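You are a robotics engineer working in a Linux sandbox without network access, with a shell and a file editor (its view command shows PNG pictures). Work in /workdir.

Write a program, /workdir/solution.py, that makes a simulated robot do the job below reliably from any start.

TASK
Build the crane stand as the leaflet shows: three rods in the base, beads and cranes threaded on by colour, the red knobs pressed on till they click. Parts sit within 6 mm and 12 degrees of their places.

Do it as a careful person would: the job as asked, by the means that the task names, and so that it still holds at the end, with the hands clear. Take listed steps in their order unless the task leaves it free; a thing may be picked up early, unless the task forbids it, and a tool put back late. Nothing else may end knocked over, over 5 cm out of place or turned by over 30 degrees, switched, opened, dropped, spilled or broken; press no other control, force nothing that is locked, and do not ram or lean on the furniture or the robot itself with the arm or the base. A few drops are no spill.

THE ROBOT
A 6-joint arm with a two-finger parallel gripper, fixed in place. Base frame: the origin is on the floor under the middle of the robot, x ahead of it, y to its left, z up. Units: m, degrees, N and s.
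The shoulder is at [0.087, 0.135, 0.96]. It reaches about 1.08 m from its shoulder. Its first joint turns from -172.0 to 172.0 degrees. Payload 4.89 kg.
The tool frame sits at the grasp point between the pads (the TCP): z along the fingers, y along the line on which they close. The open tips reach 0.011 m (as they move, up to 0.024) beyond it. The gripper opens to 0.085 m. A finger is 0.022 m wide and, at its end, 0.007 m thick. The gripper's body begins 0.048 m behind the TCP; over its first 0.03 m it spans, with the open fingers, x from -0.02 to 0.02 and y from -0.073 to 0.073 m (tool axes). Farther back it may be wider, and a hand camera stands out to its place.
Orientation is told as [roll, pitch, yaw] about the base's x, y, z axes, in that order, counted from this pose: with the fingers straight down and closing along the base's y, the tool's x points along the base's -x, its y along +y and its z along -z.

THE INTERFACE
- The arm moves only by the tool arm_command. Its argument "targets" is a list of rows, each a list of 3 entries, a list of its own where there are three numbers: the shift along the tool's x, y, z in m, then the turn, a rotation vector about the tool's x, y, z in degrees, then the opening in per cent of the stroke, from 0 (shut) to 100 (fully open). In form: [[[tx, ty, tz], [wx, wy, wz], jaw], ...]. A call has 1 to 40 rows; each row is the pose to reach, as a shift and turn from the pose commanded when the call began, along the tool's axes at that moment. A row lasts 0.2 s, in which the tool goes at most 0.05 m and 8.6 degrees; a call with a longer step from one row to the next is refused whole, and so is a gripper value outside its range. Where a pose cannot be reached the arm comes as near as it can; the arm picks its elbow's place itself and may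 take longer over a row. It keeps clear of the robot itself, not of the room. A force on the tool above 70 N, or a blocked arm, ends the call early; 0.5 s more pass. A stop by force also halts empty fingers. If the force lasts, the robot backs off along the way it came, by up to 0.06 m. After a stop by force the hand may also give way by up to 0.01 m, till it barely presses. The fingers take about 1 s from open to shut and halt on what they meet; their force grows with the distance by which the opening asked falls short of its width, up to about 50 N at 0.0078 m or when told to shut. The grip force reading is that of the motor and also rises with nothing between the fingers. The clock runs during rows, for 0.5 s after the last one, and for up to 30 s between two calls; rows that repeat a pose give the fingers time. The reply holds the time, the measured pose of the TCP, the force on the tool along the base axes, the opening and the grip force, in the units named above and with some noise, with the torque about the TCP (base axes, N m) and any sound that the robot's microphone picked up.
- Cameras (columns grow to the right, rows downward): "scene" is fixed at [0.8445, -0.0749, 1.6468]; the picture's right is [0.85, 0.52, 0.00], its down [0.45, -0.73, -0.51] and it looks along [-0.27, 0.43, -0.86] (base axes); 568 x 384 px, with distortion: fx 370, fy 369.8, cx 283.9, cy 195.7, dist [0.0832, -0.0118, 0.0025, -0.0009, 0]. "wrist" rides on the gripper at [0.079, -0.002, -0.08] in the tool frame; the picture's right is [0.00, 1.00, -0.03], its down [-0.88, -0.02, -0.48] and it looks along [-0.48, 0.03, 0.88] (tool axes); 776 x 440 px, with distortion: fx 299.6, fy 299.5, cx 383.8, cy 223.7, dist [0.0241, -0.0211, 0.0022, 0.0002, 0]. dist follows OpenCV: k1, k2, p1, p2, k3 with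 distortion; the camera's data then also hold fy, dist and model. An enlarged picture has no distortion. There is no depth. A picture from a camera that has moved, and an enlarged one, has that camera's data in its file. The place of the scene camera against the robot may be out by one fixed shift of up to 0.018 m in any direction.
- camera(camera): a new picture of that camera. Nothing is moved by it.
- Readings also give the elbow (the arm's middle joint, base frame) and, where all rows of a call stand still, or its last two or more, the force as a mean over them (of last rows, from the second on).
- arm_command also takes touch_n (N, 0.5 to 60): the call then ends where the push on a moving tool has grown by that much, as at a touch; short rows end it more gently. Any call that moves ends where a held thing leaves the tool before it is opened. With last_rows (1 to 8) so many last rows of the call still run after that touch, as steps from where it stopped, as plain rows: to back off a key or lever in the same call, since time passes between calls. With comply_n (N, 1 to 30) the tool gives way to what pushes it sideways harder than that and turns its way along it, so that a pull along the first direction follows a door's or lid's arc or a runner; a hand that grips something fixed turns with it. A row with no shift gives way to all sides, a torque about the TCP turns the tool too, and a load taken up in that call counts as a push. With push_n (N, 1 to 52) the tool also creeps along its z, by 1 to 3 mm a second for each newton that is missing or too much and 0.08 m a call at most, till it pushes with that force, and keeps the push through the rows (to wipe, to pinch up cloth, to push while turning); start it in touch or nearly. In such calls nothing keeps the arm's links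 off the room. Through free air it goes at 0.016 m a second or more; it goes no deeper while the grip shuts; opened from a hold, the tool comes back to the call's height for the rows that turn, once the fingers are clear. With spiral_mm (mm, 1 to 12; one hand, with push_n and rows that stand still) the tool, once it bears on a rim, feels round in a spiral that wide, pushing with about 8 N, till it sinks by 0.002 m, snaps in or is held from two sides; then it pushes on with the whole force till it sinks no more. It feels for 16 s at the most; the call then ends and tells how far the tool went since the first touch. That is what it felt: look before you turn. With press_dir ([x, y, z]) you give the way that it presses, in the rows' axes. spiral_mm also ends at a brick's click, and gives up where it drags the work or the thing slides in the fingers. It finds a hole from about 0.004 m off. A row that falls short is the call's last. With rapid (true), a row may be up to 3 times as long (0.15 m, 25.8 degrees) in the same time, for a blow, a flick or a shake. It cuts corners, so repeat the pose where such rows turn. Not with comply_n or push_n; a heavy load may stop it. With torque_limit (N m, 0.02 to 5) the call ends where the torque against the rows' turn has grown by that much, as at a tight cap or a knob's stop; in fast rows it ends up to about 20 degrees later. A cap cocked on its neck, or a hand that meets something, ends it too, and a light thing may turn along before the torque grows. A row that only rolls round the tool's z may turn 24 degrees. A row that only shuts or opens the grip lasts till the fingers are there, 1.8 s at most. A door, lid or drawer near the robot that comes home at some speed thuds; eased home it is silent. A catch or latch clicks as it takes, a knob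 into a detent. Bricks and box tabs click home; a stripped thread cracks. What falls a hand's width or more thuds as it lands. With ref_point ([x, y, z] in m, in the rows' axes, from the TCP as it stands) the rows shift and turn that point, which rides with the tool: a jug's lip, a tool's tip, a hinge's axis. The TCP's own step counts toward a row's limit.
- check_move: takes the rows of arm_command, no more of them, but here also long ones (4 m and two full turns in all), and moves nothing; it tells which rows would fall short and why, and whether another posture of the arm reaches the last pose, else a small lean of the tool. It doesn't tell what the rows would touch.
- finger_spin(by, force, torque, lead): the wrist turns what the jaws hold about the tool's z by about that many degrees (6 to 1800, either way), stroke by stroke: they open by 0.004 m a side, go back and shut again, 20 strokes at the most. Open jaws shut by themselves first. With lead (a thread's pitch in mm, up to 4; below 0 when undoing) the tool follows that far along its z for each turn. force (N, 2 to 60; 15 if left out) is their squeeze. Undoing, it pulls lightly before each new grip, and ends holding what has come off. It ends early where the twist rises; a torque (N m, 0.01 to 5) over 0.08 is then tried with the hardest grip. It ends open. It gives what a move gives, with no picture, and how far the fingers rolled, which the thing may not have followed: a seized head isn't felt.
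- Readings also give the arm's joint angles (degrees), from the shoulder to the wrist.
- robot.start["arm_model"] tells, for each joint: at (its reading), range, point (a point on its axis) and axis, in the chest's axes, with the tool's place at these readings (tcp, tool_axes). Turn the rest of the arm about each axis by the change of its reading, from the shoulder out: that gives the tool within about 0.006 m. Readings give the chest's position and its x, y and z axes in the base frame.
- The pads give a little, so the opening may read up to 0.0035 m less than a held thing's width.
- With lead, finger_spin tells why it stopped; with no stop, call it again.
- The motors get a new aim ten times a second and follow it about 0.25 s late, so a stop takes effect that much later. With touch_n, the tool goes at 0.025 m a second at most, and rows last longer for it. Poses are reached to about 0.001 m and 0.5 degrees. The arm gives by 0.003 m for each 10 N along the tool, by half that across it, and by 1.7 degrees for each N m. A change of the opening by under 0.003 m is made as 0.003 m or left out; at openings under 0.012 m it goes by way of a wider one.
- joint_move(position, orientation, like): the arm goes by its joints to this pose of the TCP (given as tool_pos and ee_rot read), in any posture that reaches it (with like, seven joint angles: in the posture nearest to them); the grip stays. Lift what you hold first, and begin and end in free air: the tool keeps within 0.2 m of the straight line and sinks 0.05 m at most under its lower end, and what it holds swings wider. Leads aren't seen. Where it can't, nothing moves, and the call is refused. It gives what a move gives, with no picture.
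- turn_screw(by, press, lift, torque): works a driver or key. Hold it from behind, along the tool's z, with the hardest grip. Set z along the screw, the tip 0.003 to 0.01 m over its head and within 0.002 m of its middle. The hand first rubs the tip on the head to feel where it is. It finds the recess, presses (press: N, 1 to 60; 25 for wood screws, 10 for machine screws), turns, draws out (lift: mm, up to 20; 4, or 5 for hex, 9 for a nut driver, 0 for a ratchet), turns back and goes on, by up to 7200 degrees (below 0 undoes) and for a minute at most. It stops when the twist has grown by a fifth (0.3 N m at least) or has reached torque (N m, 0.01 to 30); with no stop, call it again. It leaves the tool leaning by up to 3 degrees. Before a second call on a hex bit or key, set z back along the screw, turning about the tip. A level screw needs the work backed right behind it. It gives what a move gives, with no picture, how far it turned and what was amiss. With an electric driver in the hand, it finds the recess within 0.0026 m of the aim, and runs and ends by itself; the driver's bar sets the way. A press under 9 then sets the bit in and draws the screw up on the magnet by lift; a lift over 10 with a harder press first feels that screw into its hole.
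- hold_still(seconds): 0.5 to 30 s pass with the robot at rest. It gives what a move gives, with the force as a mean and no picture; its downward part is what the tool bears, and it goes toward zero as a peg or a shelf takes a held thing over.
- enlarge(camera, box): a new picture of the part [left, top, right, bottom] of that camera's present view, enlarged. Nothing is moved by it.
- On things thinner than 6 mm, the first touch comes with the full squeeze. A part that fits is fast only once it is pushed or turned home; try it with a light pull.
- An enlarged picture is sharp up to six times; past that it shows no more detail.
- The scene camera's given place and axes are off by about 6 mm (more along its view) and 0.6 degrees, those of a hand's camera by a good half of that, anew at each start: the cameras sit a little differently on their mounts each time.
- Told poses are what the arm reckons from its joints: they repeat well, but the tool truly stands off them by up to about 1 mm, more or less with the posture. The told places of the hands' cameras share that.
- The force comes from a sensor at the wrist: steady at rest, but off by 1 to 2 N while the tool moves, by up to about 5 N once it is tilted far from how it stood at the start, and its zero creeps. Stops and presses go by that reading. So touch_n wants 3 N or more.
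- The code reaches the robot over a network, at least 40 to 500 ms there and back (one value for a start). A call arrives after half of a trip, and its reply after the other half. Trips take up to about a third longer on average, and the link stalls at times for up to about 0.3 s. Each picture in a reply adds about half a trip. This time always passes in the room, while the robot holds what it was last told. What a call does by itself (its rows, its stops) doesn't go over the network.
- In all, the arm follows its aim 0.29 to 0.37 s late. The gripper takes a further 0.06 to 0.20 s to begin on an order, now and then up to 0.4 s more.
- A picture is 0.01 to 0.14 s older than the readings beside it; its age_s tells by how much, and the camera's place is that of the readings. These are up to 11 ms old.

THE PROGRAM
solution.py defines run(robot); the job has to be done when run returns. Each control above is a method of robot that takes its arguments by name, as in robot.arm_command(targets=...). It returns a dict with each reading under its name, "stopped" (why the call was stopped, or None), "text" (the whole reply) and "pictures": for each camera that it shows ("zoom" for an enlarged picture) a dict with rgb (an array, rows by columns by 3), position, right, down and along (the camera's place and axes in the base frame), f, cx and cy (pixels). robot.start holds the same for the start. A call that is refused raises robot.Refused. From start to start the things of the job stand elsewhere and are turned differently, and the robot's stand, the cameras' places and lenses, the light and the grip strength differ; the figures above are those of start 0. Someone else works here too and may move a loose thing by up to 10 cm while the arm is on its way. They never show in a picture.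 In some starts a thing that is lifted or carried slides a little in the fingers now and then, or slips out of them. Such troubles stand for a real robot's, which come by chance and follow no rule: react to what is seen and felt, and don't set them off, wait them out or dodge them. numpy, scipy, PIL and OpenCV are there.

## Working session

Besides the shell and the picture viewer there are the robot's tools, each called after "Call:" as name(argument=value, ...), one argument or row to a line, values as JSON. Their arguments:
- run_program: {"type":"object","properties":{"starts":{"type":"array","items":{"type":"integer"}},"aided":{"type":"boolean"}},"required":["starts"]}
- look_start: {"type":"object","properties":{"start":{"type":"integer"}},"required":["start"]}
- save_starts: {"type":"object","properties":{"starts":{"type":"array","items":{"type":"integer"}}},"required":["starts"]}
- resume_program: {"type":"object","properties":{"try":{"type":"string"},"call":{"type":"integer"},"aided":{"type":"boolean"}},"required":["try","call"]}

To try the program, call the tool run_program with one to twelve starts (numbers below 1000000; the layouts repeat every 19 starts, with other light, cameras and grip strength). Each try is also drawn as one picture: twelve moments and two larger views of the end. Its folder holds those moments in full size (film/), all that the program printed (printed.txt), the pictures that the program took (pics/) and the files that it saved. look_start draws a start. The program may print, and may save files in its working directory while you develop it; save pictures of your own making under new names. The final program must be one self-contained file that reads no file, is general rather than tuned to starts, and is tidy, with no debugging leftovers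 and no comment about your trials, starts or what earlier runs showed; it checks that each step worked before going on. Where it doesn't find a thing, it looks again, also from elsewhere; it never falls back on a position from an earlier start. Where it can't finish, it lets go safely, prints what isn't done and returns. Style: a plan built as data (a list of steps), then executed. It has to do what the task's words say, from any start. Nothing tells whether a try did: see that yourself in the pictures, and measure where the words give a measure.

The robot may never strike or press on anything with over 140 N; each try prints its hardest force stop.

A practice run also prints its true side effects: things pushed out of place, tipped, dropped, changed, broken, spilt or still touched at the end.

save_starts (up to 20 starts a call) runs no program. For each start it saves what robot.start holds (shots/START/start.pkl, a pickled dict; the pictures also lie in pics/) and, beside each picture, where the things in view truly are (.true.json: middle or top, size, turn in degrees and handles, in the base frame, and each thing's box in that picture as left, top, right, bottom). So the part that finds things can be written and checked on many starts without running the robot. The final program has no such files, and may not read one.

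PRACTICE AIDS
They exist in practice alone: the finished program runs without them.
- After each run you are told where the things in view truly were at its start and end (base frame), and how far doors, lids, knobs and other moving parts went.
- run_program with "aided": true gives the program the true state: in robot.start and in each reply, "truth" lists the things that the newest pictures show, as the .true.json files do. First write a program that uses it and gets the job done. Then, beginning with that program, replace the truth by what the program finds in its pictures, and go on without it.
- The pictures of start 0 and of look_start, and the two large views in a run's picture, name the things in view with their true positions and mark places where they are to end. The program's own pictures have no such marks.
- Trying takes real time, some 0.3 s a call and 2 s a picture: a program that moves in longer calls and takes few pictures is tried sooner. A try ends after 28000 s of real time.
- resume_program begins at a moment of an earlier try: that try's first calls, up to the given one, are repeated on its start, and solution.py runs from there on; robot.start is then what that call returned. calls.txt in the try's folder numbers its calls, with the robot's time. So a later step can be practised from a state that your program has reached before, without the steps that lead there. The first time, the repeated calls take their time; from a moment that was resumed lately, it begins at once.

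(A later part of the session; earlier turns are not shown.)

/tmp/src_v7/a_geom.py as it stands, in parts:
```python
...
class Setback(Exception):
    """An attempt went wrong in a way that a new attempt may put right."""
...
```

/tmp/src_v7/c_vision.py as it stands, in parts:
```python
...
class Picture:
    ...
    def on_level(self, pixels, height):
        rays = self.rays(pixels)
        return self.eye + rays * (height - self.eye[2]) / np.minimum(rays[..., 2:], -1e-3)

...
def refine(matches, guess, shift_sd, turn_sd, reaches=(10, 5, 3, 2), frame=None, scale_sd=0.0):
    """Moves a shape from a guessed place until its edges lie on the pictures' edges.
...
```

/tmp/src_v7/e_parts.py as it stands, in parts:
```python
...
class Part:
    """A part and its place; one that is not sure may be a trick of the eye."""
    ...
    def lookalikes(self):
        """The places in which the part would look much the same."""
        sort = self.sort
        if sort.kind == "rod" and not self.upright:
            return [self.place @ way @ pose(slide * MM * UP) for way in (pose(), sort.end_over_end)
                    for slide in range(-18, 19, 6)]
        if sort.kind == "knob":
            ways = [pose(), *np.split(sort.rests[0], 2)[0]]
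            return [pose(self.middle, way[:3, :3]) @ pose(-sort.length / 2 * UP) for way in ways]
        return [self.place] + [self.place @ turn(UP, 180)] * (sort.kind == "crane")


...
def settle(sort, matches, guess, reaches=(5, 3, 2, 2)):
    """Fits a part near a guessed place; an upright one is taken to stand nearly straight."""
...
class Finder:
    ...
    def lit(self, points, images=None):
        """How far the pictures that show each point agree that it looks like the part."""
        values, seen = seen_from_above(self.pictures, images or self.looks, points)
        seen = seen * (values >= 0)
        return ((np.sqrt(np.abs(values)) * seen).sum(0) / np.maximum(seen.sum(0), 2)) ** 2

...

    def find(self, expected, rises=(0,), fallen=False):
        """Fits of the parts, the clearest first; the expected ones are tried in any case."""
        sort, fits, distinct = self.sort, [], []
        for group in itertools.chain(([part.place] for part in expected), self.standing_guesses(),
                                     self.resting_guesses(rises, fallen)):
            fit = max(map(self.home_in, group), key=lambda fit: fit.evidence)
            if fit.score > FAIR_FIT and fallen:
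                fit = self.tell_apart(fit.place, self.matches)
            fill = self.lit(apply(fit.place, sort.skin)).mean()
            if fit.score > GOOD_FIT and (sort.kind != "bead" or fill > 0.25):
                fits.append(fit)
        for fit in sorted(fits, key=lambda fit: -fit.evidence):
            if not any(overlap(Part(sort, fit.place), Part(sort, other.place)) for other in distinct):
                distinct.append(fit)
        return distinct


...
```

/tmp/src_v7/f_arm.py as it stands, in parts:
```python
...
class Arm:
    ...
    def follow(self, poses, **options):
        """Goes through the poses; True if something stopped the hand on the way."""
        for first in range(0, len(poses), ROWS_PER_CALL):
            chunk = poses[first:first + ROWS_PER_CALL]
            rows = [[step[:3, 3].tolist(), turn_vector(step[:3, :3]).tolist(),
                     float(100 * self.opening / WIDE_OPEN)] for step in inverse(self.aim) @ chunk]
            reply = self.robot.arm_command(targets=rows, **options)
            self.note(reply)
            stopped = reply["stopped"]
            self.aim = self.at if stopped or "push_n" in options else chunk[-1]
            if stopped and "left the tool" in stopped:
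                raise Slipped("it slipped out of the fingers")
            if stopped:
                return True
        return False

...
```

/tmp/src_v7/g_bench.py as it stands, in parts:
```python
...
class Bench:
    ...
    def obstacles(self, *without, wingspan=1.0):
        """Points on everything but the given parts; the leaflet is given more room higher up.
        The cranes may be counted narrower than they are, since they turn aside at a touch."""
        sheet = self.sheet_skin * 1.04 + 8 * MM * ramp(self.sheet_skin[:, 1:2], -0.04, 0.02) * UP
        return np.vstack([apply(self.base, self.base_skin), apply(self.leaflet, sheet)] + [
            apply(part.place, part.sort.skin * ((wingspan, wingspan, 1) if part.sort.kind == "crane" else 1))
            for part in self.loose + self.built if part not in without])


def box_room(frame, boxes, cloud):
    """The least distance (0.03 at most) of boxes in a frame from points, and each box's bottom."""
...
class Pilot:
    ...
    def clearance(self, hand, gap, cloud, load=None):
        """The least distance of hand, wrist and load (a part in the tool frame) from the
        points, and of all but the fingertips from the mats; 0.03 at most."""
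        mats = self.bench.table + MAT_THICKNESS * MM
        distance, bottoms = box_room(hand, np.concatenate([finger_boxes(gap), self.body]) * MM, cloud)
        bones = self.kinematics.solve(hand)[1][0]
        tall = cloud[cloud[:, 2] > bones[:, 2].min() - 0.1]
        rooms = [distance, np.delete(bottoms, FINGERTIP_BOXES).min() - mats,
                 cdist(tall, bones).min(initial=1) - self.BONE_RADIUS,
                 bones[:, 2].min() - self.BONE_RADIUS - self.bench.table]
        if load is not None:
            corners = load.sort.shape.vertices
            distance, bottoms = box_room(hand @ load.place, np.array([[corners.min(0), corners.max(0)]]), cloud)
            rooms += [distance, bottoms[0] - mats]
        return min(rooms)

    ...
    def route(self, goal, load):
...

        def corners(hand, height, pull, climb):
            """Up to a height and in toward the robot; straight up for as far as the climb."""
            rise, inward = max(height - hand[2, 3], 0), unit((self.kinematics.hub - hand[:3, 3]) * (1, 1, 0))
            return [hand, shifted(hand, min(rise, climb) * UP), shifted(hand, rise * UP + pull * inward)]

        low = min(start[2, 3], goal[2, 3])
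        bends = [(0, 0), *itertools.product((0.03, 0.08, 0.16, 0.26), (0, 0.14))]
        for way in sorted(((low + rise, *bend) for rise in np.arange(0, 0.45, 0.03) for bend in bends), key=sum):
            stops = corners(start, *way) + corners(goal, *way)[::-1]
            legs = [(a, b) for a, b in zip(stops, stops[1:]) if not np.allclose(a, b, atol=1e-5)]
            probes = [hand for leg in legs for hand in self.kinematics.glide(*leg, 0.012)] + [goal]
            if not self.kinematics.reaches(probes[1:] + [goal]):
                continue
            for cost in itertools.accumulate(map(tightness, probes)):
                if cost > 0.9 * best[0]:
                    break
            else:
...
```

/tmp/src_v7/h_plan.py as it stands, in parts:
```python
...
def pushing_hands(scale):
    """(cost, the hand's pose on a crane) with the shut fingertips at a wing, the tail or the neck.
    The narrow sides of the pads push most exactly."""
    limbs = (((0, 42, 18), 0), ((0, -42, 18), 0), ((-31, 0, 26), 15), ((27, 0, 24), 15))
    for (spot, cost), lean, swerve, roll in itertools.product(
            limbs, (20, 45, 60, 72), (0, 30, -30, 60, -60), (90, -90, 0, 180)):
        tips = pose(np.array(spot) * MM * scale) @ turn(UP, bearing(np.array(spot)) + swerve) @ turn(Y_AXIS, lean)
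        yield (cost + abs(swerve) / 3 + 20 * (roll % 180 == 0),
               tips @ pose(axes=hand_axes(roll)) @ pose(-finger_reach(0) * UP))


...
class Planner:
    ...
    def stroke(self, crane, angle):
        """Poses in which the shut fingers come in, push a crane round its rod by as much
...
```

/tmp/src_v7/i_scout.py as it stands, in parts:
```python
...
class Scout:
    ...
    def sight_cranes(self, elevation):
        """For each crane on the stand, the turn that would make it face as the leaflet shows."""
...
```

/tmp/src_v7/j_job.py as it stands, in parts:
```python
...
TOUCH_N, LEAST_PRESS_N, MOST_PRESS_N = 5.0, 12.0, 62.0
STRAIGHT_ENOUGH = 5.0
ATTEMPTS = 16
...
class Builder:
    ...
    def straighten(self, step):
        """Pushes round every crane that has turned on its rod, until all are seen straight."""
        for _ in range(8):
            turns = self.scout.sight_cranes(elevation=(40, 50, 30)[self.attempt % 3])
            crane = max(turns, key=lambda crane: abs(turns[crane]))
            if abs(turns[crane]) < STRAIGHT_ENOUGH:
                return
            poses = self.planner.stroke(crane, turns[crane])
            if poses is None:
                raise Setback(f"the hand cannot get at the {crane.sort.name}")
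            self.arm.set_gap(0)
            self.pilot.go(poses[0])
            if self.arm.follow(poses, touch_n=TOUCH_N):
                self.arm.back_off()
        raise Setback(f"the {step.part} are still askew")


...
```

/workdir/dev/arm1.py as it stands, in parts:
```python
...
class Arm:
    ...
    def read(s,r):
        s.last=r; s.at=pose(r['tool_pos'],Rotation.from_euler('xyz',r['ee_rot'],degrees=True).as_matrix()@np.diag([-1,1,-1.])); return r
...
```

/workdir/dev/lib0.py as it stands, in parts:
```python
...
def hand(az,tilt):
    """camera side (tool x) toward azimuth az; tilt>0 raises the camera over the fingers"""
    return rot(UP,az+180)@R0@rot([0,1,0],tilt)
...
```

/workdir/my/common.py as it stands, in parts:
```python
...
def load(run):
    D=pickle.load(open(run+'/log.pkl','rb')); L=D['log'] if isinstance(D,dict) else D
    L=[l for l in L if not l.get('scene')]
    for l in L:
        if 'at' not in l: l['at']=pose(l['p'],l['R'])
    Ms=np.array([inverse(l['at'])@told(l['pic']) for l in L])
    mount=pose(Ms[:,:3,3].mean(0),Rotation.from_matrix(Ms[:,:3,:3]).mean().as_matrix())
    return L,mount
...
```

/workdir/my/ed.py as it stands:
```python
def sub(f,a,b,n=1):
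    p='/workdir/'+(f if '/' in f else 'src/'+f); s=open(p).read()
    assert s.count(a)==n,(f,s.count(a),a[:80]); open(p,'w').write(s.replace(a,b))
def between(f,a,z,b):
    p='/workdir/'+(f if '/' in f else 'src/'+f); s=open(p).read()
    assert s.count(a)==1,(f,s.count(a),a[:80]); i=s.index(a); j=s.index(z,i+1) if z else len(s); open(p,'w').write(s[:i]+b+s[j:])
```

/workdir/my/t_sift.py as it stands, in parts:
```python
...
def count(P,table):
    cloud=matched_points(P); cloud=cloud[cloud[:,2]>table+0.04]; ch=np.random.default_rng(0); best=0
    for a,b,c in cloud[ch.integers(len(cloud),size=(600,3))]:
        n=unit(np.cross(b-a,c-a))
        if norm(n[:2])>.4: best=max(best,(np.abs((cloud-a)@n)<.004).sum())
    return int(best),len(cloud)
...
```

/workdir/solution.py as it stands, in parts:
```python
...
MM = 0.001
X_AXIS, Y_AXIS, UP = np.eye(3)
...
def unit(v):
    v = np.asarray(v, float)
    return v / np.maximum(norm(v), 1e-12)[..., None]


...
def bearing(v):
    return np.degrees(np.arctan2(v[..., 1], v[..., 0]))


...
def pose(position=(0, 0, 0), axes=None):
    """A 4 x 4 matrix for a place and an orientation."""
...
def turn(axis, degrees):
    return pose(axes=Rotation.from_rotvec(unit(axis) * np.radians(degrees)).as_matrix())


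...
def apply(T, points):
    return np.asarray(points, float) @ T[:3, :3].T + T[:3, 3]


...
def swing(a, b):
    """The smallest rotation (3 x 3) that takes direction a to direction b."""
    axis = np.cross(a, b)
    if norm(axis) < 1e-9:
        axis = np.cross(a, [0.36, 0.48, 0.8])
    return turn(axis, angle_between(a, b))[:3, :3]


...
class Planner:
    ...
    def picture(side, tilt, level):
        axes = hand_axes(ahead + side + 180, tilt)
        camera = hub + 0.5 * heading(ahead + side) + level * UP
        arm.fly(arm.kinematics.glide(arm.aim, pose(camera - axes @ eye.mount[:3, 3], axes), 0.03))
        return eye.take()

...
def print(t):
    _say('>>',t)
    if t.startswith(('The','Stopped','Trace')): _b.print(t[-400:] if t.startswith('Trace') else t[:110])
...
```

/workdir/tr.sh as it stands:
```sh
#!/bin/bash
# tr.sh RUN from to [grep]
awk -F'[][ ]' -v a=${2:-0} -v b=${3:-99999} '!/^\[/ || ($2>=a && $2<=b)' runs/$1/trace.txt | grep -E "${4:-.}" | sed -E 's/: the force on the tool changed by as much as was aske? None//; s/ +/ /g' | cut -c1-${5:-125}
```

View /workdir/runs/029_start2010/film.png

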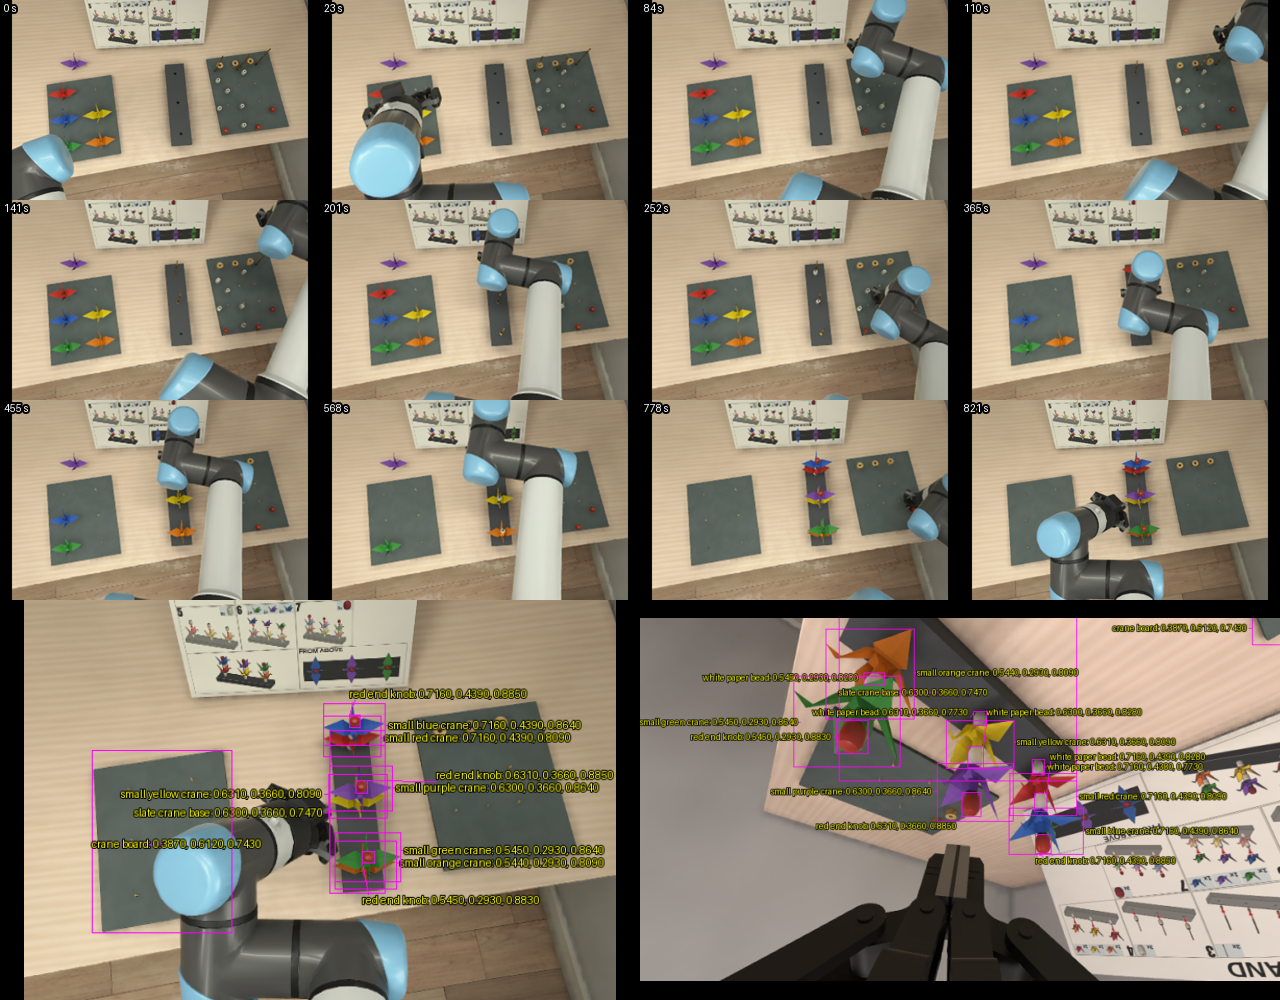

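```bash
cd /workdir/my && python - <<'E'
from ed import *
between('j_job.py','''        for _ in range(8):
            turns =''','''            if poses is None:
                raise Setback(f"the hand cannot get at the {crane''','''        pushed = []
        for _ in range(8):
            turns = self.scout.sight_cranes(elevation=(40, 50, 30)[self.attempt % 3])
            crane, angle = max(turns.items(), key=lambda item: abs(item[1]))
            if abs(angle) < (STRAIGHT if self.attempt < 2 else STRAIGHT_ENOUGH):
                return
            farther = 3 * np.sign(angle) * min(pushed.count((crane, angle > 0)), 3)
            pushed.append((crane, angle > 0))
            poses = self.planner.stroke(crane, angle + farther)
''')
sub('j_job.py','STRAIGHT_ENOUGH = 5.0','STRAIGHT, STRAIGHT_ENOUGH = 5.0, 9.0')
E
cd ..; cat src/a_geom.py src/b_shapes.py src/d_survey.py
```

```text
"""Builds the crane stand that the leaflet shows.

The wrist camera finds the base and the parts and reads the cranes' colours off
the leaflet. The job is then written down as a list of steps, and each step is
carried out and checked before the next one begins.
"""
import itertools
from contextlib import suppress
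from dataclasses import dataclass
from functools import cached_property, lru_cache

import cv2
import numpy as np
from scipy import ndimage
from scipy.optimize import linear_sum_assignment
from scipy.spatial import ConvexHull
from scipy.spatial.distance import cdist
from scipy.spatial.transform import Rotation

MM = 0.001
X_AXIS, Y_AXIS, UP = np.eye(3)


class Setback(Exception):
    """An attempt went wrong in a way that a new attempt may put right."""


class Slipped(Setback):
    """The held part has left the fingers."""


class CannotFinish(Exception):
    """The job cannot be carried on."""


# ---------------------------------------------------------------- geometry

def norm(v):
    return np.linalg.norm(v, axis=-1)


def unit(v):
    v = np.asarray(v, float)
    return v / np.maximum(norm(v), 1e-12)[..., None]


def ramp(value, zero_at, one_at):
    return np.clip((value - zero_at) / (one_at - zero_at), 0, 1)


def wrap(degrees):
    return (degrees + 180.0) % 360.0 - 180.0


def bearing(v):
    return np.degrees(np.arctan2(v[..., 1], v[..., 0]))


def heading(degrees):
    a = np.radians(degrees)
    return np.stack([np.cos(a), np.sin(a), np.zeros_like(a)], -1)


def angle_between(a, b):
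    return np.degrees(np.arccos(np.clip(np.sum(unit(a) * unit(b), -1), -1, 1)))


def pose(position=(0, 0, 0), axes=None):
    """A 4 x 4 matrix for a place and an orientation."""
    T = np.eye(4)
    T[:3, 3] = position
    if axes is not None:
        T[:3, :3] = axes
    return T


def turn(axis, degrees):
    return pose(axes=Rotation.from_rotvec(unit(axis) * np.radians(degrees)).as_matrix())


def inverse(T):
    return pose(-T[:3, :3].T @ T[:3, 3], T[:3, :3].T)


def apply(T, points):
    return np.asarray(points, float) @ T[:3, :3].T + T[:3, 3]


def shifted(T, offset):
    return pose(T[:3, 3] + offset, T[:3, :3])


def swing(a, b):
    """The smallest rotation (3 x 3) that takes direction a to direction b."""
    axis = np.cross(a, b)
    if norm(axis) < 1e-9:
        axis = np.cross(a, [0.36, 0.48, 0.8])
    return turn(axis, angle_between(a, b))[:3, :3]


def turn_vector(R):
    return Rotation.from_matrix(R).as_rotvec(degrees=True)


def line_points(a, b, spacing):
    a, b = np.asarray(a, float), np.asarray(b, float)
    return np.linspace(a, b, int(np.ceil(norm(b - a) / spacing)) + 1)


def meet_rays(origins, directions):
    """The point nearest to a set of rays."""
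    across = np.eye(3) - directions[:, :, None] * directions[:, None, :]
    return np.linalg.solve(across.sum(0) + 1e-9 * np.eye(3),
                           np.einsum("nij,nj->i", across, origins))


def hand_axes(camera_side, tilt=0.0):
    """Fingers down, camera toward a bearing; a positive tilt lifts the camera."""
    return (turn(UP, camera_side) @ turn(X_AXIS, 180) @ turn(Y_AXIS, tilt))[:3, :3]


# ---------------------------------------------------------------- shapes
# Sizes are in mm at scale 1; the kit's true scale is measured on the base.

BASE_SIZE = (300.0, 70.3, 26.6)
HOLE_PITCH, HOLE_DEPTH = 111.8, 19.0
LENGTH = {"rod": 140.0, "bead": 24.7, "crane": 30.0, "knob": 18.6, "ring": 15.0, "peg": 8.0}
GRIP_WIDTH = {"rod": 3.6, "bead": 15.0, "crane": 10.7, "knob": 17.0, "ring": 24.0, "peg": 4.0}
FOOT_LENGTH, KNOB_SET_DEPTH, MAT_THICKNESS = 19.0, 6.4, 7.5
PROFILES = {
    "rod": [(0, 0), (3.0, 0), (3.8, 1), (3.8, FOOT_LENGTH), (1.8, FOOT_LENGTH),
            (1.8, 138.2), (0.9, 140), (0, 140)],
    "bead": [(2.4, 0.9), (3.3, 0), (6, 0), (7.5, 6.2), (7.5, 18.5), (6, 24.7),
             (3.3, 24.7), (2.4, 23.8), (2.4, 0.9)],
    "knob": [(0, 0), (6.2, 0), (8.45, 4.5), (8.45, 14.1), (6.2, 18.6), (0, 18.6)],
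    "ring": [(4.2, 0), (12, 0), (12, 15), (5, 15), (4.2, 14), (4.2, 0)],
    "peg": [(0, 0), (2, 0), (2, 7.4), (1.4, 8), (0, 8)],
}
CRANE_HUES = {"red": 1.0, "orange": 29.0, "yellow": 55.0, "green": 119.0,
              "blue": 220.0, "purple": 271.0}
BRASS_HUE = 42.0
# On the leaflet: the sheet's corners, and the lower, the upper and the top-view cranes.
SHEET = ((-310, -46), (113, 258))
DRAWN_CRANES = np.array([(-235, 15), (-199, 5), (-162, -4), (-235, 32), (-199, 23), (-162, 13),
                         (-68, 14), (0, 14), (68, 14)])


class Shape:
    """A triangle mesh that tells which of its edges a camera sees."""

    def __init__(self, triangles_mm, scale=1.0):
        corners = np.round(np.asarray(triangles_mm, float), 4)
        area = norm(np.cross(corners[:, 1] - corners[:, 0], corners[:, 2] - corners[:, 0]))
        self.triangles = corners[area > 1e-6] * MM * scale
        self.vertices, index = np.unique(self.triangles.reshape(-1, 3), axis=0,
                                         return_inverse=True)
        flanks = {}
        for a, b, c in index.reshape(-1, 3).tolist():
            for i, j, k in ((a, b, c), (b, c, a), (c, a, b)):
                flanks.setdefault((min(i, j), max(i, j)), []).append(k)
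        self.edges = self.vertices[[[i, j, k[0], k[-1]] for (i, j), k in flanks.items()]]
        a, b, c, d = self.edges.transpose(1, 0, 2)
        self.sharp = angle_between(np.cross(b - a, c - a), np.cross(d - a, b - a)) > 35

    def hides(self, eye, points, slack=0.4 * MM):
        """Which of the points lie behind the mesh as seen from the eye."""
        a, b, c = (self.triangles - eye).transpose(1, 0, 2)
        volume = np.sum(np.cross(a, b) * c, 1)
        rays = unit(points - eye)
        u, v, w = (rays @ (np.cross(p, q).T * np.sign(volume))
                   for p, q in ((a, b), (b, c), (c, a)))
        behind = (u + v + w) * (norm(points - eye) - slack)[:, None] > np.abs(volume)
        return ((u >= 0) & (v >= 0) & (w >= 0) & behind).any(1)

    def outline(self, eye, count):
        """Points on the visible edges, the directions across them (into the
        shape), and whether each lies on the rim against the background."""
        a, b, c, d = (self.edges - eye).transpose(1, 0, 2)
        across = unit(np.cross(a, b))
        across *= np.where(np.sum(across * c, 1) < 0, -1, 1)[:, None]
        contour = np.sum(across * d, 1) > 0
        length = np.cumsum(norm(unit(a) - unit(b)) * (contour | self.sharp))
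        marks = (np.arange(count) + 0.5) / count * length[-1]
        edge = np.searchsorted(length, marks)
        share = (length[edge] - marks) / np.diff(length, prepend=0)[edge]
        points = eye + a[edge] + share[:, None] * (b[edge] - a[edge])
        seen = ~self.hides(eye, points)
        points, across = points[seen], across[edge][seen]
        return points, across, ~self.hides(eye, points - 0.3 * MM * across, slack=-1.0)

    def surface(self, spacing):
        """Points spread over the mesh."""
        clouds = []
        for a, b, c in self.triangles:
            n = int(np.ceil(max(norm(b - a), norm(c - a), norm(c - b)) / spacing))
            u, v = np.mgrid[:n + 1, :n + 1].reshape(2, -1, 1) / n
            clouds.append((a + u * (b - a) + v * (c - a))[(u + v)[:, 0] < 1.001])
        cloud = np.vstack([self.vertices] + clouds)
        return cloud[np.unique(np.round(cloud / spacing), axis=0, return_index=True)[1]]


def quad(a, b, c, d):
    return [[a, b, c], [a, c, d]]


def lathe(profile, centre=(0, 0, 0), sides=36):
    spokes = heading(np.arange(sides + 1) * 360 / sides)
    rings = [centre + r * spokes + z * UP for r, z in profile]
    return [t for low, high in zip(rings, rings[1:]) for k in range(sides)
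            for t in quad(low[k], low[k + 1], high[k + 1], high[k])]


def cuboid(low, high):
    c = list(itertools.product(*zip(low, high)))
    faces = ((0, 1, 3, 2), (4, 5, 7, 6), (0, 1, 5, 4), (2, 3, 7, 6), (0, 2, 6, 4), (1, 3, 7, 5))
    return [t for face in faces for t in quad(*(c[k] for k in face))]


def crane_mesh():
    """Origin at the lower end of the tube, head toward +x."""
    mesh = lathe([(5.35, 13), (5.35, 30), (3.3, 30), (2.4, 29.1), (2.4, 13)], sides=24)
    for y in (1, -1):
        wing_tip = (0, 51.1 * y, 25.7)
        mesh.append([(-14.9, 17 * y, 18.6), (14.9, 17 * y, 18.6), wing_tip])
        mesh += quad((-10.6, 6.8 * y, 10.8), (10.6, 6.8 * y, 10.8),
                     (14.9, 17 * y, 18.6), (-14.9, 17 * y, 18.6))
        mesh += quad((-10.6, 6.8 * y, 10.8), (10.6, 6.8 * y, 10.8),
                     (6.5, 6.8 * y, 0), (-6.5, 6.8 * y, 0))
        mesh.append([(-10.6, 6.8 * y, 10.8), (10.6, 6.8 * y, 10.8), (0, 0, 14)])
        for x, end in ((1, (30.5, 0, 38.8)), (-1, (-38.3, 0, 44.8))):
            root, flank = (10.6 * x, 6.8 * y, 10.8), (11.5 * x, 4.2 * y, 8.5)
            nape, knee, heel = (10.6 * x, 0, 13), (17.2 * x, 0, 5.1), (6.5 * x, 6.8 * y, 0)
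            mesh += [[root, nape, (0, 0, 14)], [root, nape, flank], [root, flank, heel],
                     [heel, flank, knee], [nape, flank, end], [knee, flank, end]]
    return mesh + [[(30.5, 0, 38.8), (40.6, 0, 31.5), (28.5, 0, 34.5)]]


def base_mesh():
    """Origin in the middle of the top face, length along x."""
    length, width, height = BASE_SIZE
    return cuboid((-length / 2, -width / 2, -height), (length / 2, width / 2, 0))


def rod_end_mesh(length):
    """The upper end of a rod, with the origin at its tip."""
    return lathe([(1.8, -length), (1.8, -1.8), (0.9, 0), (0, 0)], sides=16)


def rod_foot_mesh():
    return lathe(PROFILES["rod"][:5] + [(1.8, FOOT_LENGTH + 2)])


def sheet_mesh():
    (left, bottom), (right, top) = SHEET
    return quad((left, bottom, 0), (right, bottom, 0), (right, top, 0), (left, top, 0))


def hole_mesh():
    return lathe([(5.35, 0), (4, -1.35)])


def finger_reach(gap):
    """How far the fingertips stand out beyond the TCP at this opening (m)."""
    return 0.024 - 0.057 * (1 - np.sqrt(1 - (gap / 0.114 - 0.1045) ** 2))


FINGERTIP_BOXES = [0, 1, 4, 5]


def finger_boxes(gap):
    """Boxes (mm, tool frame) round each pad, the finger's back and its links."""
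    h, t = gap / 2 / MM, finger_reach(gap) / MM
    boxes = np.array([[(-11, h, t - 37.5), (11, h + 7.5, t)],
                      [(-8, h + 7, t - 42), (8, h + 16.5, t - 6)],
                      [(-20, h + 2, t - 60), (20, h + 34, t - 40)],
                      [(-20, min(h + 2, 14), -78), (20, 60 + 0.31 * h, t - 56)]])
    return np.concatenate([boxes, np.sort(boxes * (1, -1, 1), axis=1)])


def pad_mesh(gap):
    """The grey sides of both pads, which the wrist camera faces."""
    inner, end = gap / 2 / MM + 1.45, finger_reach(gap) / MM - 2.2
    return [t for y in (1, -1) for t in quad(
        (11, inner * y, end), (11, (inner + 5.1) * y, end),
        (11, (inner + 5.1) * y, end - 34.3), (11, inner * y, end - 34.3))]


# ---------------------------------------------------------------- table, base and leaflet

def level_grid(centre, radius, step):
    """A level square of points round a centre; x runs along the rows."""
    ticks = np.arange(-radius, radius + step / 2, step)
    x, y = np.meshgrid(ticks, ticks)
    return (centre + np.stack([x, y, 0 * x], -1)).astype(np.float32)


def peaks(votes, spacing, floor, count):
    """The indices of the highest local maxima of a map, best first."""
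    votes, found = votes.copy(), []
    while len(found) < count and votes.max() > floor:
        row, column = np.unravel_index(np.argmax(votes), votes.shape)
        found.append((row, column))
        cv2.circle(votes, (int(column), int(row)), int(spacing), float(floor), -1)
    return found


def seen_from_above(pictures, images, grid):
    """Each picture's image at the grid's points, and where these are in view."""
    pixels = [picture.project(grid) for picture in pictures]
    return (np.array([sample(image, at) for image, at in zip(images, pixels)]),
            np.array([sample(picture.clear, at) * picture.frames(at)
                      for picture, at in zip(pictures, pixels)]))


def rough_level(pictures, centre):
    """The height at which the pictures' patterns agree best."""
    patterns = [np.tanh(4 * (cv2.GaussianBlur(p.shade, (0, 0), 1.5)
                             - cv2.GaussianBlur(p.shade, (0, 0), 5))) for p in pictures]

    def agreement(height):
        values, seen = seen_from_above(pictures, patterns,
                                       level_grid(np.r_[centre[:2], height], 0.6, 6 * MM))
        own = ((values * seen) ** 2).sum(0)
        return np.sum((values * seen).sum(0) ** 2 - own) / (np.sum(own * (seen.sum(0) - 1)) + 1)

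    best = max(pictures[0].eye[2] - np.arange(0.25, 0.7, 0.012), key=agreement)
    return max(best + np.arange(-9, 10, 3) * MM, key=agreement)


def find_base(pictures, centre, radius):
    """The dark bar whose top lies near the height of `centre`, or None."""
    step, shape = 4 * MM, Shape(base_mesh())
    grid = level_grid(centre, radius, step)
    values, seen = seen_from_above(pictures, [p.shade for p in pictures], grid)
    shade = ((values * seen).sum(0) / np.maximum(seen.sum(0), 1e-3)).astype(np.float32)
    patch = level_grid(np.zeros(3), 0.18, step)
    yaws, darkness = np.arange(0, 180, 4), []
    for yaw in yaws:
        u, v = (patch @ heading(a) / MM for a in (yaw, yaw + 90))
        half_u, half_v = BASE_SIZE[0] / 2, BASE_SIZE[1] / 2
        inside = (abs(u) < half_u) & (abs(v) < half_v)
        sides = [(abs(v - sign * (half_v + 14)) < 8) & (abs(u) < half_u) for sign in (1, -1)]
        sides += [(abs(u - sign * (half_u + 20)) < 8) & (abs(v) < half_v) for sign in (1, -1)]
        steps = [cv2.filter2D(shade, -1, side / side.sum() - inside / inside.sum()) for side in sides]
        darkness.append(np.min(steps[:2], 0) + np.mean(steps, 0))
    matches, fits = [Match(shape, picture) for picture in pictures], []
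    for at in peaks(np.max(darkness, 0), 0.06 / step, 0.1, 4):
        for rise in (-10 * MM, 0, 10 * MM):
            guess = pose(grid[at] + rise * UP) @ turn(UP, yaws[np.argmax(darkness, 0)[at]])
            fits.append(refine(matches, guess, 10 * MM, (0, 0, 3), (7, 5, 3, 2, 2), scale_sd=0.04))
    return max((fit for fit in fits if fit.score > 0.65 and abs(fit.scale - 1) < 0.12),
               key=lambda fit: fit.score, default=None)


def find_clearings(pictures, centre, things):
    """Spots on the table, among the things (points) but far from each, that look even."""
    step = 3 * MM
    grid = level_grid(centre, 0.65, step)
    values, seen = seen_from_above(pictures, [p.shade for p in pictures], grid)
    shade = (values * seen).sum(0) / np.maximum(seen.sum(0), 1e-3)
    uneven = np.sqrt(np.abs(cv2.blur(shade ** 2, (21, 21)) - cv2.blur(shade, (21, 21)) ** 2))
    cells = np.clip((things - grid[0, 0])[:, :2] / step, 0, len(grid) - 1).astype(np.int32)
    free = np.ones(shade.shape, np.uint8)
    free[cells[:, 1], cells[:, 0]] = 0
    among = cv2.fillConvexPoly(np.zeros_like(free), cv2.convexHull(cells), 1)
    room = np.minimum(cv2.distanceTransform(free, cv2.DIST_L2, 5) * step, 0.12)
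    return [grid[at] for at in peaks(among * room - 0.3 * uneven, 0.04 / step, 0, 12)]


def matched_points(pictures):
    """Points in space whose looks are the same in two of the pictures."""
    sift, cloud = cv2.SIFT_create(contrastThreshold=0.02), []
    marks = [sift.detectAndCompute(cv2.cvtColor(p.rgb, cv2.COLOR_RGB2GRAY), p.clear.astype(np.uint8))
             for p in pictures]
    for (a, (keys_a, looks_a)), (b, (keys_b, looks_b)) in itertools.combinations(zip(pictures, marks), 2):
        eyes = np.array([a.eye, b.eye])
        if min(len(keys_a), len(keys_b)) < 2 or norm(a.eye - b.eye) < 0.05:
            continue
        for best, second in cv2.BFMatcher().knnMatch(looks_a, looks_b, k=2):
            if best.distance < 0.8 * second.distance:
                rays = np.array([a.rays(keys_a[best.queryIdx].pt), b.rays(keys_b[best.trainIdx].pt)])
                point = meet_rays(eyes, rays)
                if angle_between(point - eyes, rays).max() < 0.2 < 5 < angle_between(*rays):
                    cloud.append(point)
    return np.reshape(cloud, (-1, 3))


def leaning_plane(cloud, eye):
    """A frame (x right, y up, z toward the eye) on the steep plane with most of the points."""
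    chance, best = np.random.default_rng(0), np.zeros(len(cloud), bool)
    for a, b, c in cloud[chance.integers(len(cloud), size=(600, 3))] if len(cloud) else ():
        normal = unit(np.cross(b - a, c - a))
        near = np.abs((cloud - a) @ normal) < 4 * MM
        if 0.4 < norm(normal[:2]) and near.sum() > best.sum():
            best = near
    if best.sum() < 30:
        return None
    middle = cloud[best].mean(0)
    normal = np.linalg.svd(cloud[best] - middle, full_matrices=False)[2][2]
    normal *= np.sign(normal @ (eye - middle))
    right = unit(np.cross(UP, normal))
    return pose(middle, np.array([right, np.cross(normal, right), normal]).T)


def find_leaflet(pictures, table):
    """The leaflet's frame, with its origin in the middle of the view from above, or None."""
    cloud = matched_points(pictures)
    plane = leaning_plane(cloud[cloud[:, 2] > table + 0.04], pictures[-1].eye)
    return None if plane is None else read_leaflet(pictures[-1], plane, table)[0]


def read_leaflet(picture, plane, table):
    """The leaflet's frame and the drawn cranes' colours (lower row, upper row; None if unsure).

    The finished stand is drawn once from the side and once from above; both are read.
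    """
    grid = apply(plane, level_grid(np.zeros(3), 0.34, MM))
    pixels, names = picture.project(grid), list(CRANE_HUES)
    inks = [sample(picture.likeness(hue, printed=True), pixels) for hue in CRANE_HUES.values()]
    inks = np.array([np.maximum(cv2.blur(ink, (9, 7)) - cv2.blur(ink, (61, 61)), 0) for ink in inks])
    inks *= picture.frames(pixels) & (grid[..., 2] > table)
    any_ink, best = np.sqrt(inks.max(0)), (-1, None, None)
    for size, lean in itertools.product((0.96, 0.98, 1, 1.02, 1.04), range(-3, 4)):
        spots = np.round(size * DRAWN_CRANES @ turn(UP, lean)[:2, :2].T).astype(int)
        votes = sum(np.roll(any_ink, (-y, -x), (0, 1)) for x, y in spots)
        if votes.max() > best[0]:
            best = votes.max(), lean, spots + np.unravel_index(np.argmax(votes), votes.shape)[::-1]
    _, lean, spots = best
    x, y = spots.T % len(grid)
    evidence = inks[:, y, x].T
    lower, upper, above = evidence.reshape(3, 3, -1)
    chosen = linear_sum_assignment(np.vstack([lower, (upper + above) / 2]), maximize=True)[1]
    sure = evidence[np.arange(9), np.r_[chosen, chosen[3:]]].min() > 0.15
    frame = pose(grid[y[7], x[7]], plane[:3, :3]) @ turn(UP, lean) @ pose(-DRAWN_CRANES[7, 1] * MM * Y_AXIS)
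    return frame, [names[k] for k in chosen] if sure else None
```

```bash
cd /workdir; cat src/c_vision.py; awk 'length>108{print FILENAME":"FNR": "length}' src/*.py; awk 'length>100' src/*.py | wc -l
```

```text
# ---------------------------------------------------------------- pictures

@lru_cache(maxsize=64)
def finger_shape(gap):
    return Shape([t for low, high in finger_boxes(gap) for t in cuboid(low - 0.3, high + 0.3)])


class Picture:
    """A wrist picture without distortion, and where camera and hand stood."""

    def __init__(self, shot, camera, hand, gap, cast=(1, 1, 1)):
        self.rgb, self.f = shot["rgb"], shot["f"]
        self.centre = np.array([shot["cx"], shot["cy"]])
        if "dist" in shot:
            lens = np.array([[self.f, 0, shot["cx"]], [0, shot["fy"], shot["cy"]], [0, 0, 1]])
            square = lens.copy()
            square[1, 1] = self.f
            maps = cv2.initUndistortRectifyMap(lens, np.array(shot["dist"], float), None, square,
                                               self.rgb.shape[1::-1], cv2.CV_32FC1)
            self.rgb = cv2.remap(self.rgb, *maps, cv2.INTER_CUBIC, borderMode=cv2.BORDER_REPLICATE)
        self.size = np.array(self.rgb.shape[1::-1])
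        self.camera, self.hand, self.gap, self.cast = camera, hand, gap, np.float32(cast)
        self.smooth = cv2.GaussianBlur(self.rgb.astype(np.float32), (0, 0), 1.0) / self.cast
        self.fingers = finger_shape(round(gap, 4))

    def coarse(self, point, pixels_per_mm):
        """This picture with no more than the given detail at a point."""
        factor = int(round(self.pixels_per_metre(point) * MM / pixels_per_mm))
        if factor < 2:
            return self
        width, height = self.size // factor
        rgb = cv2.resize(self.rgb[:height * factor, :width * factor], (width, height),
                         interpolation=cv2.INTER_AREA)
        cx, cy = (self.centre + 0.5) / factor - 0.5
        return Picture({"rgb": rgb, "f": self.f / factor, "cx": cx, "cy": cy},
                       self.camera, self.hand, self.gap, self.cast)

    def in_frame(self, frame):
        """This picture with the camera and the hand counted from another frame."""
        shot = {"rgb": self.rgb, "f": self.f, "cx": self.centre[0], "cy": self.centre[1]}
        return Picture(shot, *inverse(frame) @ [self.camera, self.hand], self.gap, self.cast)

    @property
    def eye(self):
        return self.camera[:3, 3]

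    def project(self, points):
        p = apply(inverse(self.camera), points)
        return self.centre + self.f * p[..., :2] / np.maximum(p[..., 2:], 1e-3)

    def rays(self, pixels):
        flat = (np.asarray(pixels, float) - self.centre) / self.f
        return unit(np.insert(flat, 2, 1, axis=-1)) @ self.camera[:3, :3].T

    def on_level(self, pixels, height):
        rays = self.rays(pixels)
        return self.eye + rays * (height - self.eye[2]) / np.minimum(rays[..., 2:], -1e-3)

    def pixels_per_metre(self, point):
        return self.f / max(apply(inverse(self.camera), point)[2], 0.02)

    def frames(self, pixels, margin=2):
        return ((pixels >= margin) & (pixels < self.size - 1 - margin)).all(-1)

    def shows(self, points, margin=2):
        """Which points are in the picture and not behind a finger."""
        points = np.atleast_2d(points)
        return self.frames(self.project(points), margin) & ~self.fingers.hides(
            apply(inverse(self.hand), self.eye), apply(inverse(self.hand), points))

    def silhouette(self, shape, place):
        mask = np.zeros(self.rgb.shape[:2], np.uint8)
        for corners in np.clip(self.project(apply(place, shape.triangles)), -8000, 8000):
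            cv2.fillConvexPoly(mask, np.round(corners).astype(np.int32), 1)
        return mask

    @cached_property
    def clear(self):
        """1 where no finger is in the way."""
        hidden = cv2.dilate(self.silhouette(self.fingers, self.hand), np.ones((7, 7)))
        return 1 - hidden.astype(np.float32)

    @cached_property
    def shade(self):
        """Log brightness, counted from the picture's median."""
        shade = np.log(self.smooth.mean(2) + 8)
        return shade - np.median(shade[self.clear > 0])

    def dark_spots(self, near, size):
        """How much each pixel belongs to a dark patch that is smaller than this size, 0 to 1."""
        width = int(size * self.pixels_per_metre(near)) | 1
        disc = cv2.getStructuringElement(cv2.MORPH_ELLIPSE, (width, width))
        return ramp(cv2.morphologyEx(self.shade, cv2.MORPH_BLACKHAT, disc), 0.05, 0.5)

    @cached_property
    def hsv(self):
        return cv2.split(cv2.cvtColor(self.smooth, cv2.COLOR_RGB2HSV))

    def likeness(self, hue, spread=14.0, printed=False):
        """How much each pixel looks like a strong colour of this hue, 0 to 1.

        Warm hues lie close together and near to that of wood, so they are judged more strictly.
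        """
        h, s, v = self.hsv
        palest = 0.22 if printed else 0.4 if 15 < hue < 90 else 0.28
        off = np.abs(wrap(h - hue)) / (spread if hue < 90 else 2 * spread)
        return ramp(off, 1.33, 0.67) * ramp(s, palest, palest + 0.17) * ramp(v, 15, 30)


def sample(image, pixels):
    """The image's values at these (sub)pixels."""
    flat = np.asarray(pixels, np.float32).reshape(-1, 2)
    grid = np.resize(flat, (len(flat) // 1024 + 1, 1024, 2))
    values = cv2.remap(image, grid, None, cv2.INTER_LINEAR, borderMode=cv2.BORDER_REPLICATE)
    values = values.reshape((-1,) + image.shape[2:])[:len(flat)]
    return values.reshape(np.shape(pixels)[:-1] + image.shape[2:])


# ---------------------------------------------------------------- fitting shapes to pictures

@dataclass
class Fit:
    """A fitted place. score and worst are the share of the shape's edges that was seen, in
    all and in the worst picture; evidence counts the edges seen against those missed."""
    place: np.ndarray
    score: float
    worst: float = 0.0
    evidence: float = -np.inf
    scale: float = 1.0


class Match:
    """The edges of one shape, laid over one picture; others are (shape, place) in its way."""

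    def __init__(self, shape, picture, hue=None, others=()):
        self.shape, self.picture, self.others = shape, picture, others
        self.colour = None if hue is None else picture.likeness(hue, 20.0)
        self.points = self.pixels = self.normals = self.rim = None

    def lay(self, place, count=260):
        picture = self.picture
        points, across, rim = self.shape.outline(
            apply(np.linalg.inv(place), picture.eye), count)
        world = apply(place, points)
        keep = self.visible(world)
        self.points, self.rim = points[keep], rim[keep]
        self.pixels = picture.project(world[keep])
        along = np.cross(across[keep] @ place[:3, :3].T, unit(world[keep] - picture.eye))
        self.normals = unit(picture.project(world[keep] + MM * along) - self.pixels) @ [[0, 1], [-1, 0]]

    def visible(self, points):
        keep = self.picture.shows(points)
        for shape, place in self.others:
            local = inverse(place)
            keep &= ~shape.hides(apply(local, self.picture.eye), apply(local, points))
        return keep

    def strength(self, pixels):
        """Edge contrast at pixels (points by tries), raw and as a merit from 0 to 1."""
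        normals, image = self.normals[:, None], self.picture.smooth
        tangents = normals[..., ::-1] * (1, -1)
        contrast = norm(sample(image, pixels + normals) - sample(image, pixels - normals))
        askew = norm(sample(image, pixels + tangents) - sample(image, pixels - tangents))
        clean = np.maximum(contrast - askew, 0)
        merit = clean / (clean + 10)
        if self.colour is not None:
            rise = sample(self.colour, pixels + 3 * normals) - sample(self.colour, pixels - 4 * normals)
            merit *= np.where(self.rim[:, None], 0.45 + 0.55 * np.clip(2 * rise, -0.5, 1), 1)
        return contrast, merit

    def snap(self, reach):
        """Each point's offset to the likeliest edge across it, and that edge's merit."""
        offsets = np.arange(-int(reach) - 1, int(reach) + 2)
        contrast, merit = self.strength(
            self.pixels[:, None] + offsets[:, None] * self.normals[:, None])
        left, mid, right = contrast[:, :-2], contrast[:, 1:-1], contrast[:, 2:]
        merit = merit[:, 1:-1] * ((mid >= left) & (mid > right))
        pick = (np.arange(len(merit)),
                np.argmax(merit * np.exp(-0.7 * (offsets[1:-1] / reach) ** 2), 1))
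        fraction = (right - left) / np.maximum(2 * (2 * mid - left - right), 1e-6)
        return offsets[1:-1][pick[1]] + np.clip(fraction[pick], -1, 1), merit[pick]


def scan(matches, guess, reach, step):
    """The guess, shifted within a box (half sizes in m) to where most of its edges are seen."""
    ticks = [np.arange(-round(r / step), round(r / step) + 1) * step for r in np.broadcast_to(reach, 3)]
    offsets = np.stack(np.meshgrid(*ticks), -1).reshape(-1, 3)
    merit = -norm(offsets)
    for match in matches:
        match.lay(guess, 70)
        if len(match.points):
            points = apply(guess, match.points)[:, None] + offsets
            merit = merit + match.strength(match.picture.project(points))[1].sum(0)
    return shifted(guess, offsets[np.argmax(merit)])


def refine(matches, guess, shift_sd, turn_sd, reaches=(10, 5, 3, 2), frame=None, scale_sd=0.0):
    """Moves a shape from a guessed place until its edges lie on the pictures' edges.

    shift_sd (m) and turn_sd (degrees) say how far off the guess may be along and
    about the axes of `frame`, which by default are the base's, at the shape's origin.
    """
    frame = pose(guess[:3, 3]) if frame is None else frame
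    spread = np.r_[np.broadcast_to(shift_sd, 3), np.radians(np.broadcast_to(turn_sd, 3)), scale_sd]
    local, state = inverse(frame) @ guess, np.zeros(7)

    def moved():
        x = state * spread
        return pose(x[:3], Rotation.from_rotvec(x[3:6]).as_matrix() * (1 + x[6])) @ local

    for reach in reaches:
        planes = []
        for match in matches:
            match.lay(frame @ moved())
            if len(match.points) < 8:
                continue
            offset, merit = match.snap(reach)
            picture, found = match.picture, match.pixels + offset[:, None] * match.normals
            normal = unit(np.cross(picture.rays(found),
                                   picture.rays(found + match.normals[:, ::-1] * (1, -1))))
            depth = apply(inverse(picture.camera) @ frame @ moved(), match.points)[:, 2:]
            normal = normal @ frame[:3, :3] * picture.f / depth
            planes.append((match.points, normal, normal @ apply(inverse(frame), picture.eye), merit))
        if not planes:
            return Fit(guess, 0.0)
        points, normal, level, merit = (np.concatenate(column) for column in zip(*planes))
        for softness in (reach, reach / 2, reach / 4, reach / 4):
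            at = apply(moved(), points)
            miss, lever = np.sum(normal * at, 1) - level, at - (state * spread)[:3]
            slope = np.c_[normal, np.cross(lever, normal), np.sum(lever * normal, 1)] * spread
            weighted = slope.T * merit ** 2 / (1 + (miss / softness) ** 2) ** 2
            state -= np.linalg.solve(weighted @ slope + np.eye(7), weighted @ miss + state)
    place, scale = frame @ moved(), 1 + state[6] * scale_sd
    hits = np.minimum(2 * merit, 1) * (np.abs(miss) < 1.5)
    worst = min(part.mean() for part in np.split(hits, np.cumsum([len(p[0]) for p in planes])[:-1]))
    return Fit(pose(place[:3, 3], place[:3, :3] / scale), hits.mean(), worst, np.sum(hits - 0.4), scale)


def reconcile(matches, fit):
    """A fit that splits the difference where the pictures disagree by a hair."""
    at = fit.place[:3, 3]
    fits = [refine([match], fit.place, (MM, MM, 0), 0, (6, 4, 3, 2), pose(at, swing(UP, at - match.picture.eye)))
            for match in matches]
    fits = [single for single in fits if single.score] or [fit]
    scores = [single.score for single in fits]
    return Fit(np.mean([single.place for single in fits], 0), np.mean(scores), min(scores))


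class PadMatch(Match):
    """The pads' light sides against the dark fingers."""

    def __init__(self, picture):
        super().__init__(Shape(pad_mesh(picture.gap)), picture)

    def visible(self, points):
        return self.picture.frames(self.picture.project(points))

    def strength(self, pixels):
        contrast, merit = super().strength(pixels)
        step, image = 1.5 * self.normals[:, None], self.picture.smooth
        rise = (sample(image, pixels + step) - sample(image, pixels - step)).sum(-1)
        return contrast, merit * np.where(rise > 0, 1, 0.2)


def fit_pads(pictures):
    """Where the pads are seen, in pictures whose camera is given in the tool frame."""
    rough = [PadMatch(picture.coarse(np.zeros(3), 1.3)) for picture in pictures]
    guess = refine(rough, scan(rough, pose(), 13 * MM, MM), 3 * MM, 0, (3, 2)).place
    return refine([PadMatch(picture) for picture in pictures], guess, 3 * MM, 0.15, (6, 4, 3, 2))


def colour_cast(picture, pads):
    """The light's colour, as a factor for each channel. Only half of the grey pads' tint
    is counted, since the table throws its own colour on them."""
    middles = np.reshape(pad_mesh(picture.gap), (-1, 3, 3)).mean(1) * MM
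    grey = sample(cv2.blur(picture.smooth, (7, 7)), picture.project(apply(pads, middles))).mean(0)
    return np.sqrt(grey / grey.mean())


src/c_vision.py:242: 113
src/e_parts.py:188: 119
src/g_bench.py:93: 109
src/g_bench.py:129: 112
src/g_bench.py:151: 109
src/g_bench.py:156: 113
src/h_plan.py:98: 114
73
```

```bash
cd /workdir/my && python - <<'E'
from ed import *
sub('c_vision.py','''    fits = [refine([match], fit.place, (MM, MM, 0), 0, (6, 4, 3, 2), pose(at, swing(UP, at - match.picture.eye)))
            for match in matches]
''','''    fits = [refine([match], fit.place, (MM, MM, 0), 0, (6, 4, 3, 2),
                   pose(at, swing(UP, at - match.picture.eye))) for match in matches]
''')
between('e_parts.py','''        sort = self.sort
        axis = np.linspace(0.02''','''    def find(self, expected''','''        sort, weight = self.sort, 600 if self.sort.kind == "rod" else 0
        axis = np.linspace(0.02, 0.98, 28)[:, None] * sort.length * UP
        return max((settle(sort, matches, way) for way in Part(sort, place).lookalikes()),
                   key=lambda fit: fit.evidence + weight * self.lit(apply(fit.place, axis)).mean())

''')
sub('g_bench.py','''        return np.vstack([apply(self.base, self.base_skin), apply(self.leaflet, sheet)] + [
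            apply(part.place, part.sort.skin * ((wingspan, wingspan, 1) if part.sort.kind == "crane" else 1))
''','''        narrowed = {"crane": (wingspan, wingspan, 1)}
        return np.vstack([apply(self.base, self.base_skin), apply(self.leaflet, sheet)] + [
            apply(part.place, part.sort.skin * narrowed.get(part.sort.kind, 1))
''')
sub('g_bench.py','''            distance, bottoms = box_room(hand @ load.place, np.array([[corners.min(0), corners.max(0)]]), cloud)
''','''            box = np.array([[corners.min(0), corners.max(0)]])
            distance, bottoms = box_room(hand @ load.place, box, cloud)
''')
sub('g_bench.py','''            rise, inward = max(height - hand[2, 3], 0), unit((self.kinematics.hub - hand[:3, 3]) * (1, 1, 0))
''','''            rise = max(height - hand[2, 3], 0)
            inward = unit((self.kinematics.hub - hand[:3, 3]) * (1, 1, 0))
''')
sub('g_bench.py','''        for way in sorted(((low + rise, *bend) for rise in np.arange(0, 0.45, 0.03) for bend in bends), key=sum):
''','''        ways = [(low + rise, *bend) for rise in np.arange(0, 0.45, 0.03) for bend in bends]
        for way in sorted(ways, key=sum):
''')
sub('h_plan.py','''        tips = pose(np.array(spot) * MM * scale) @ turn(UP, bearing(np.array(spot)) + swerve) @ turn(Y_AXIS, lean)
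''','''        spot = np.multiply(spot, MM * scale)
        tips = pose(spot) @ turn(UP, bearing(spot) + swerve) @ turn(Y_AXIS, lean)
''')
sub('f_arm.py','self.at if stopped or "push_n" in options else chunk[-1]','self.at if stopped else chunk[-1]')
E
cd ..; ./build.sh final; grep -c push_n solution.py; python - <<'E'
import re,ast
s=open('/workdir/solution.py').read(); t=ast.parse(s)
names={n.name for n in ast.walk(t) if isinstance(n,(ast.FunctionDef,ast.ClassDef))}|{n.id for n in ast.walk(t) if isinstance(n,ast.Name) and n.id.isupper()}|{n.attr for n in ast.walk(t) if isinstance(n,ast.Attribute) and isinstance(n.ctx,ast.Store)}
print([n for n in names if len(re.findall(r'\b'+n+r'\b',s))<2])
E
```

```text
2390 solution.py
0
['__str__', 'on_level']
```

```bash
cd /workdir/my && python - <<'E'
from ed import *
between('c_vision.py','    def on_level(','    def pixels_per_metre','')
E
cd ..; ./build.sh
```

```text
2510 solution.py
```

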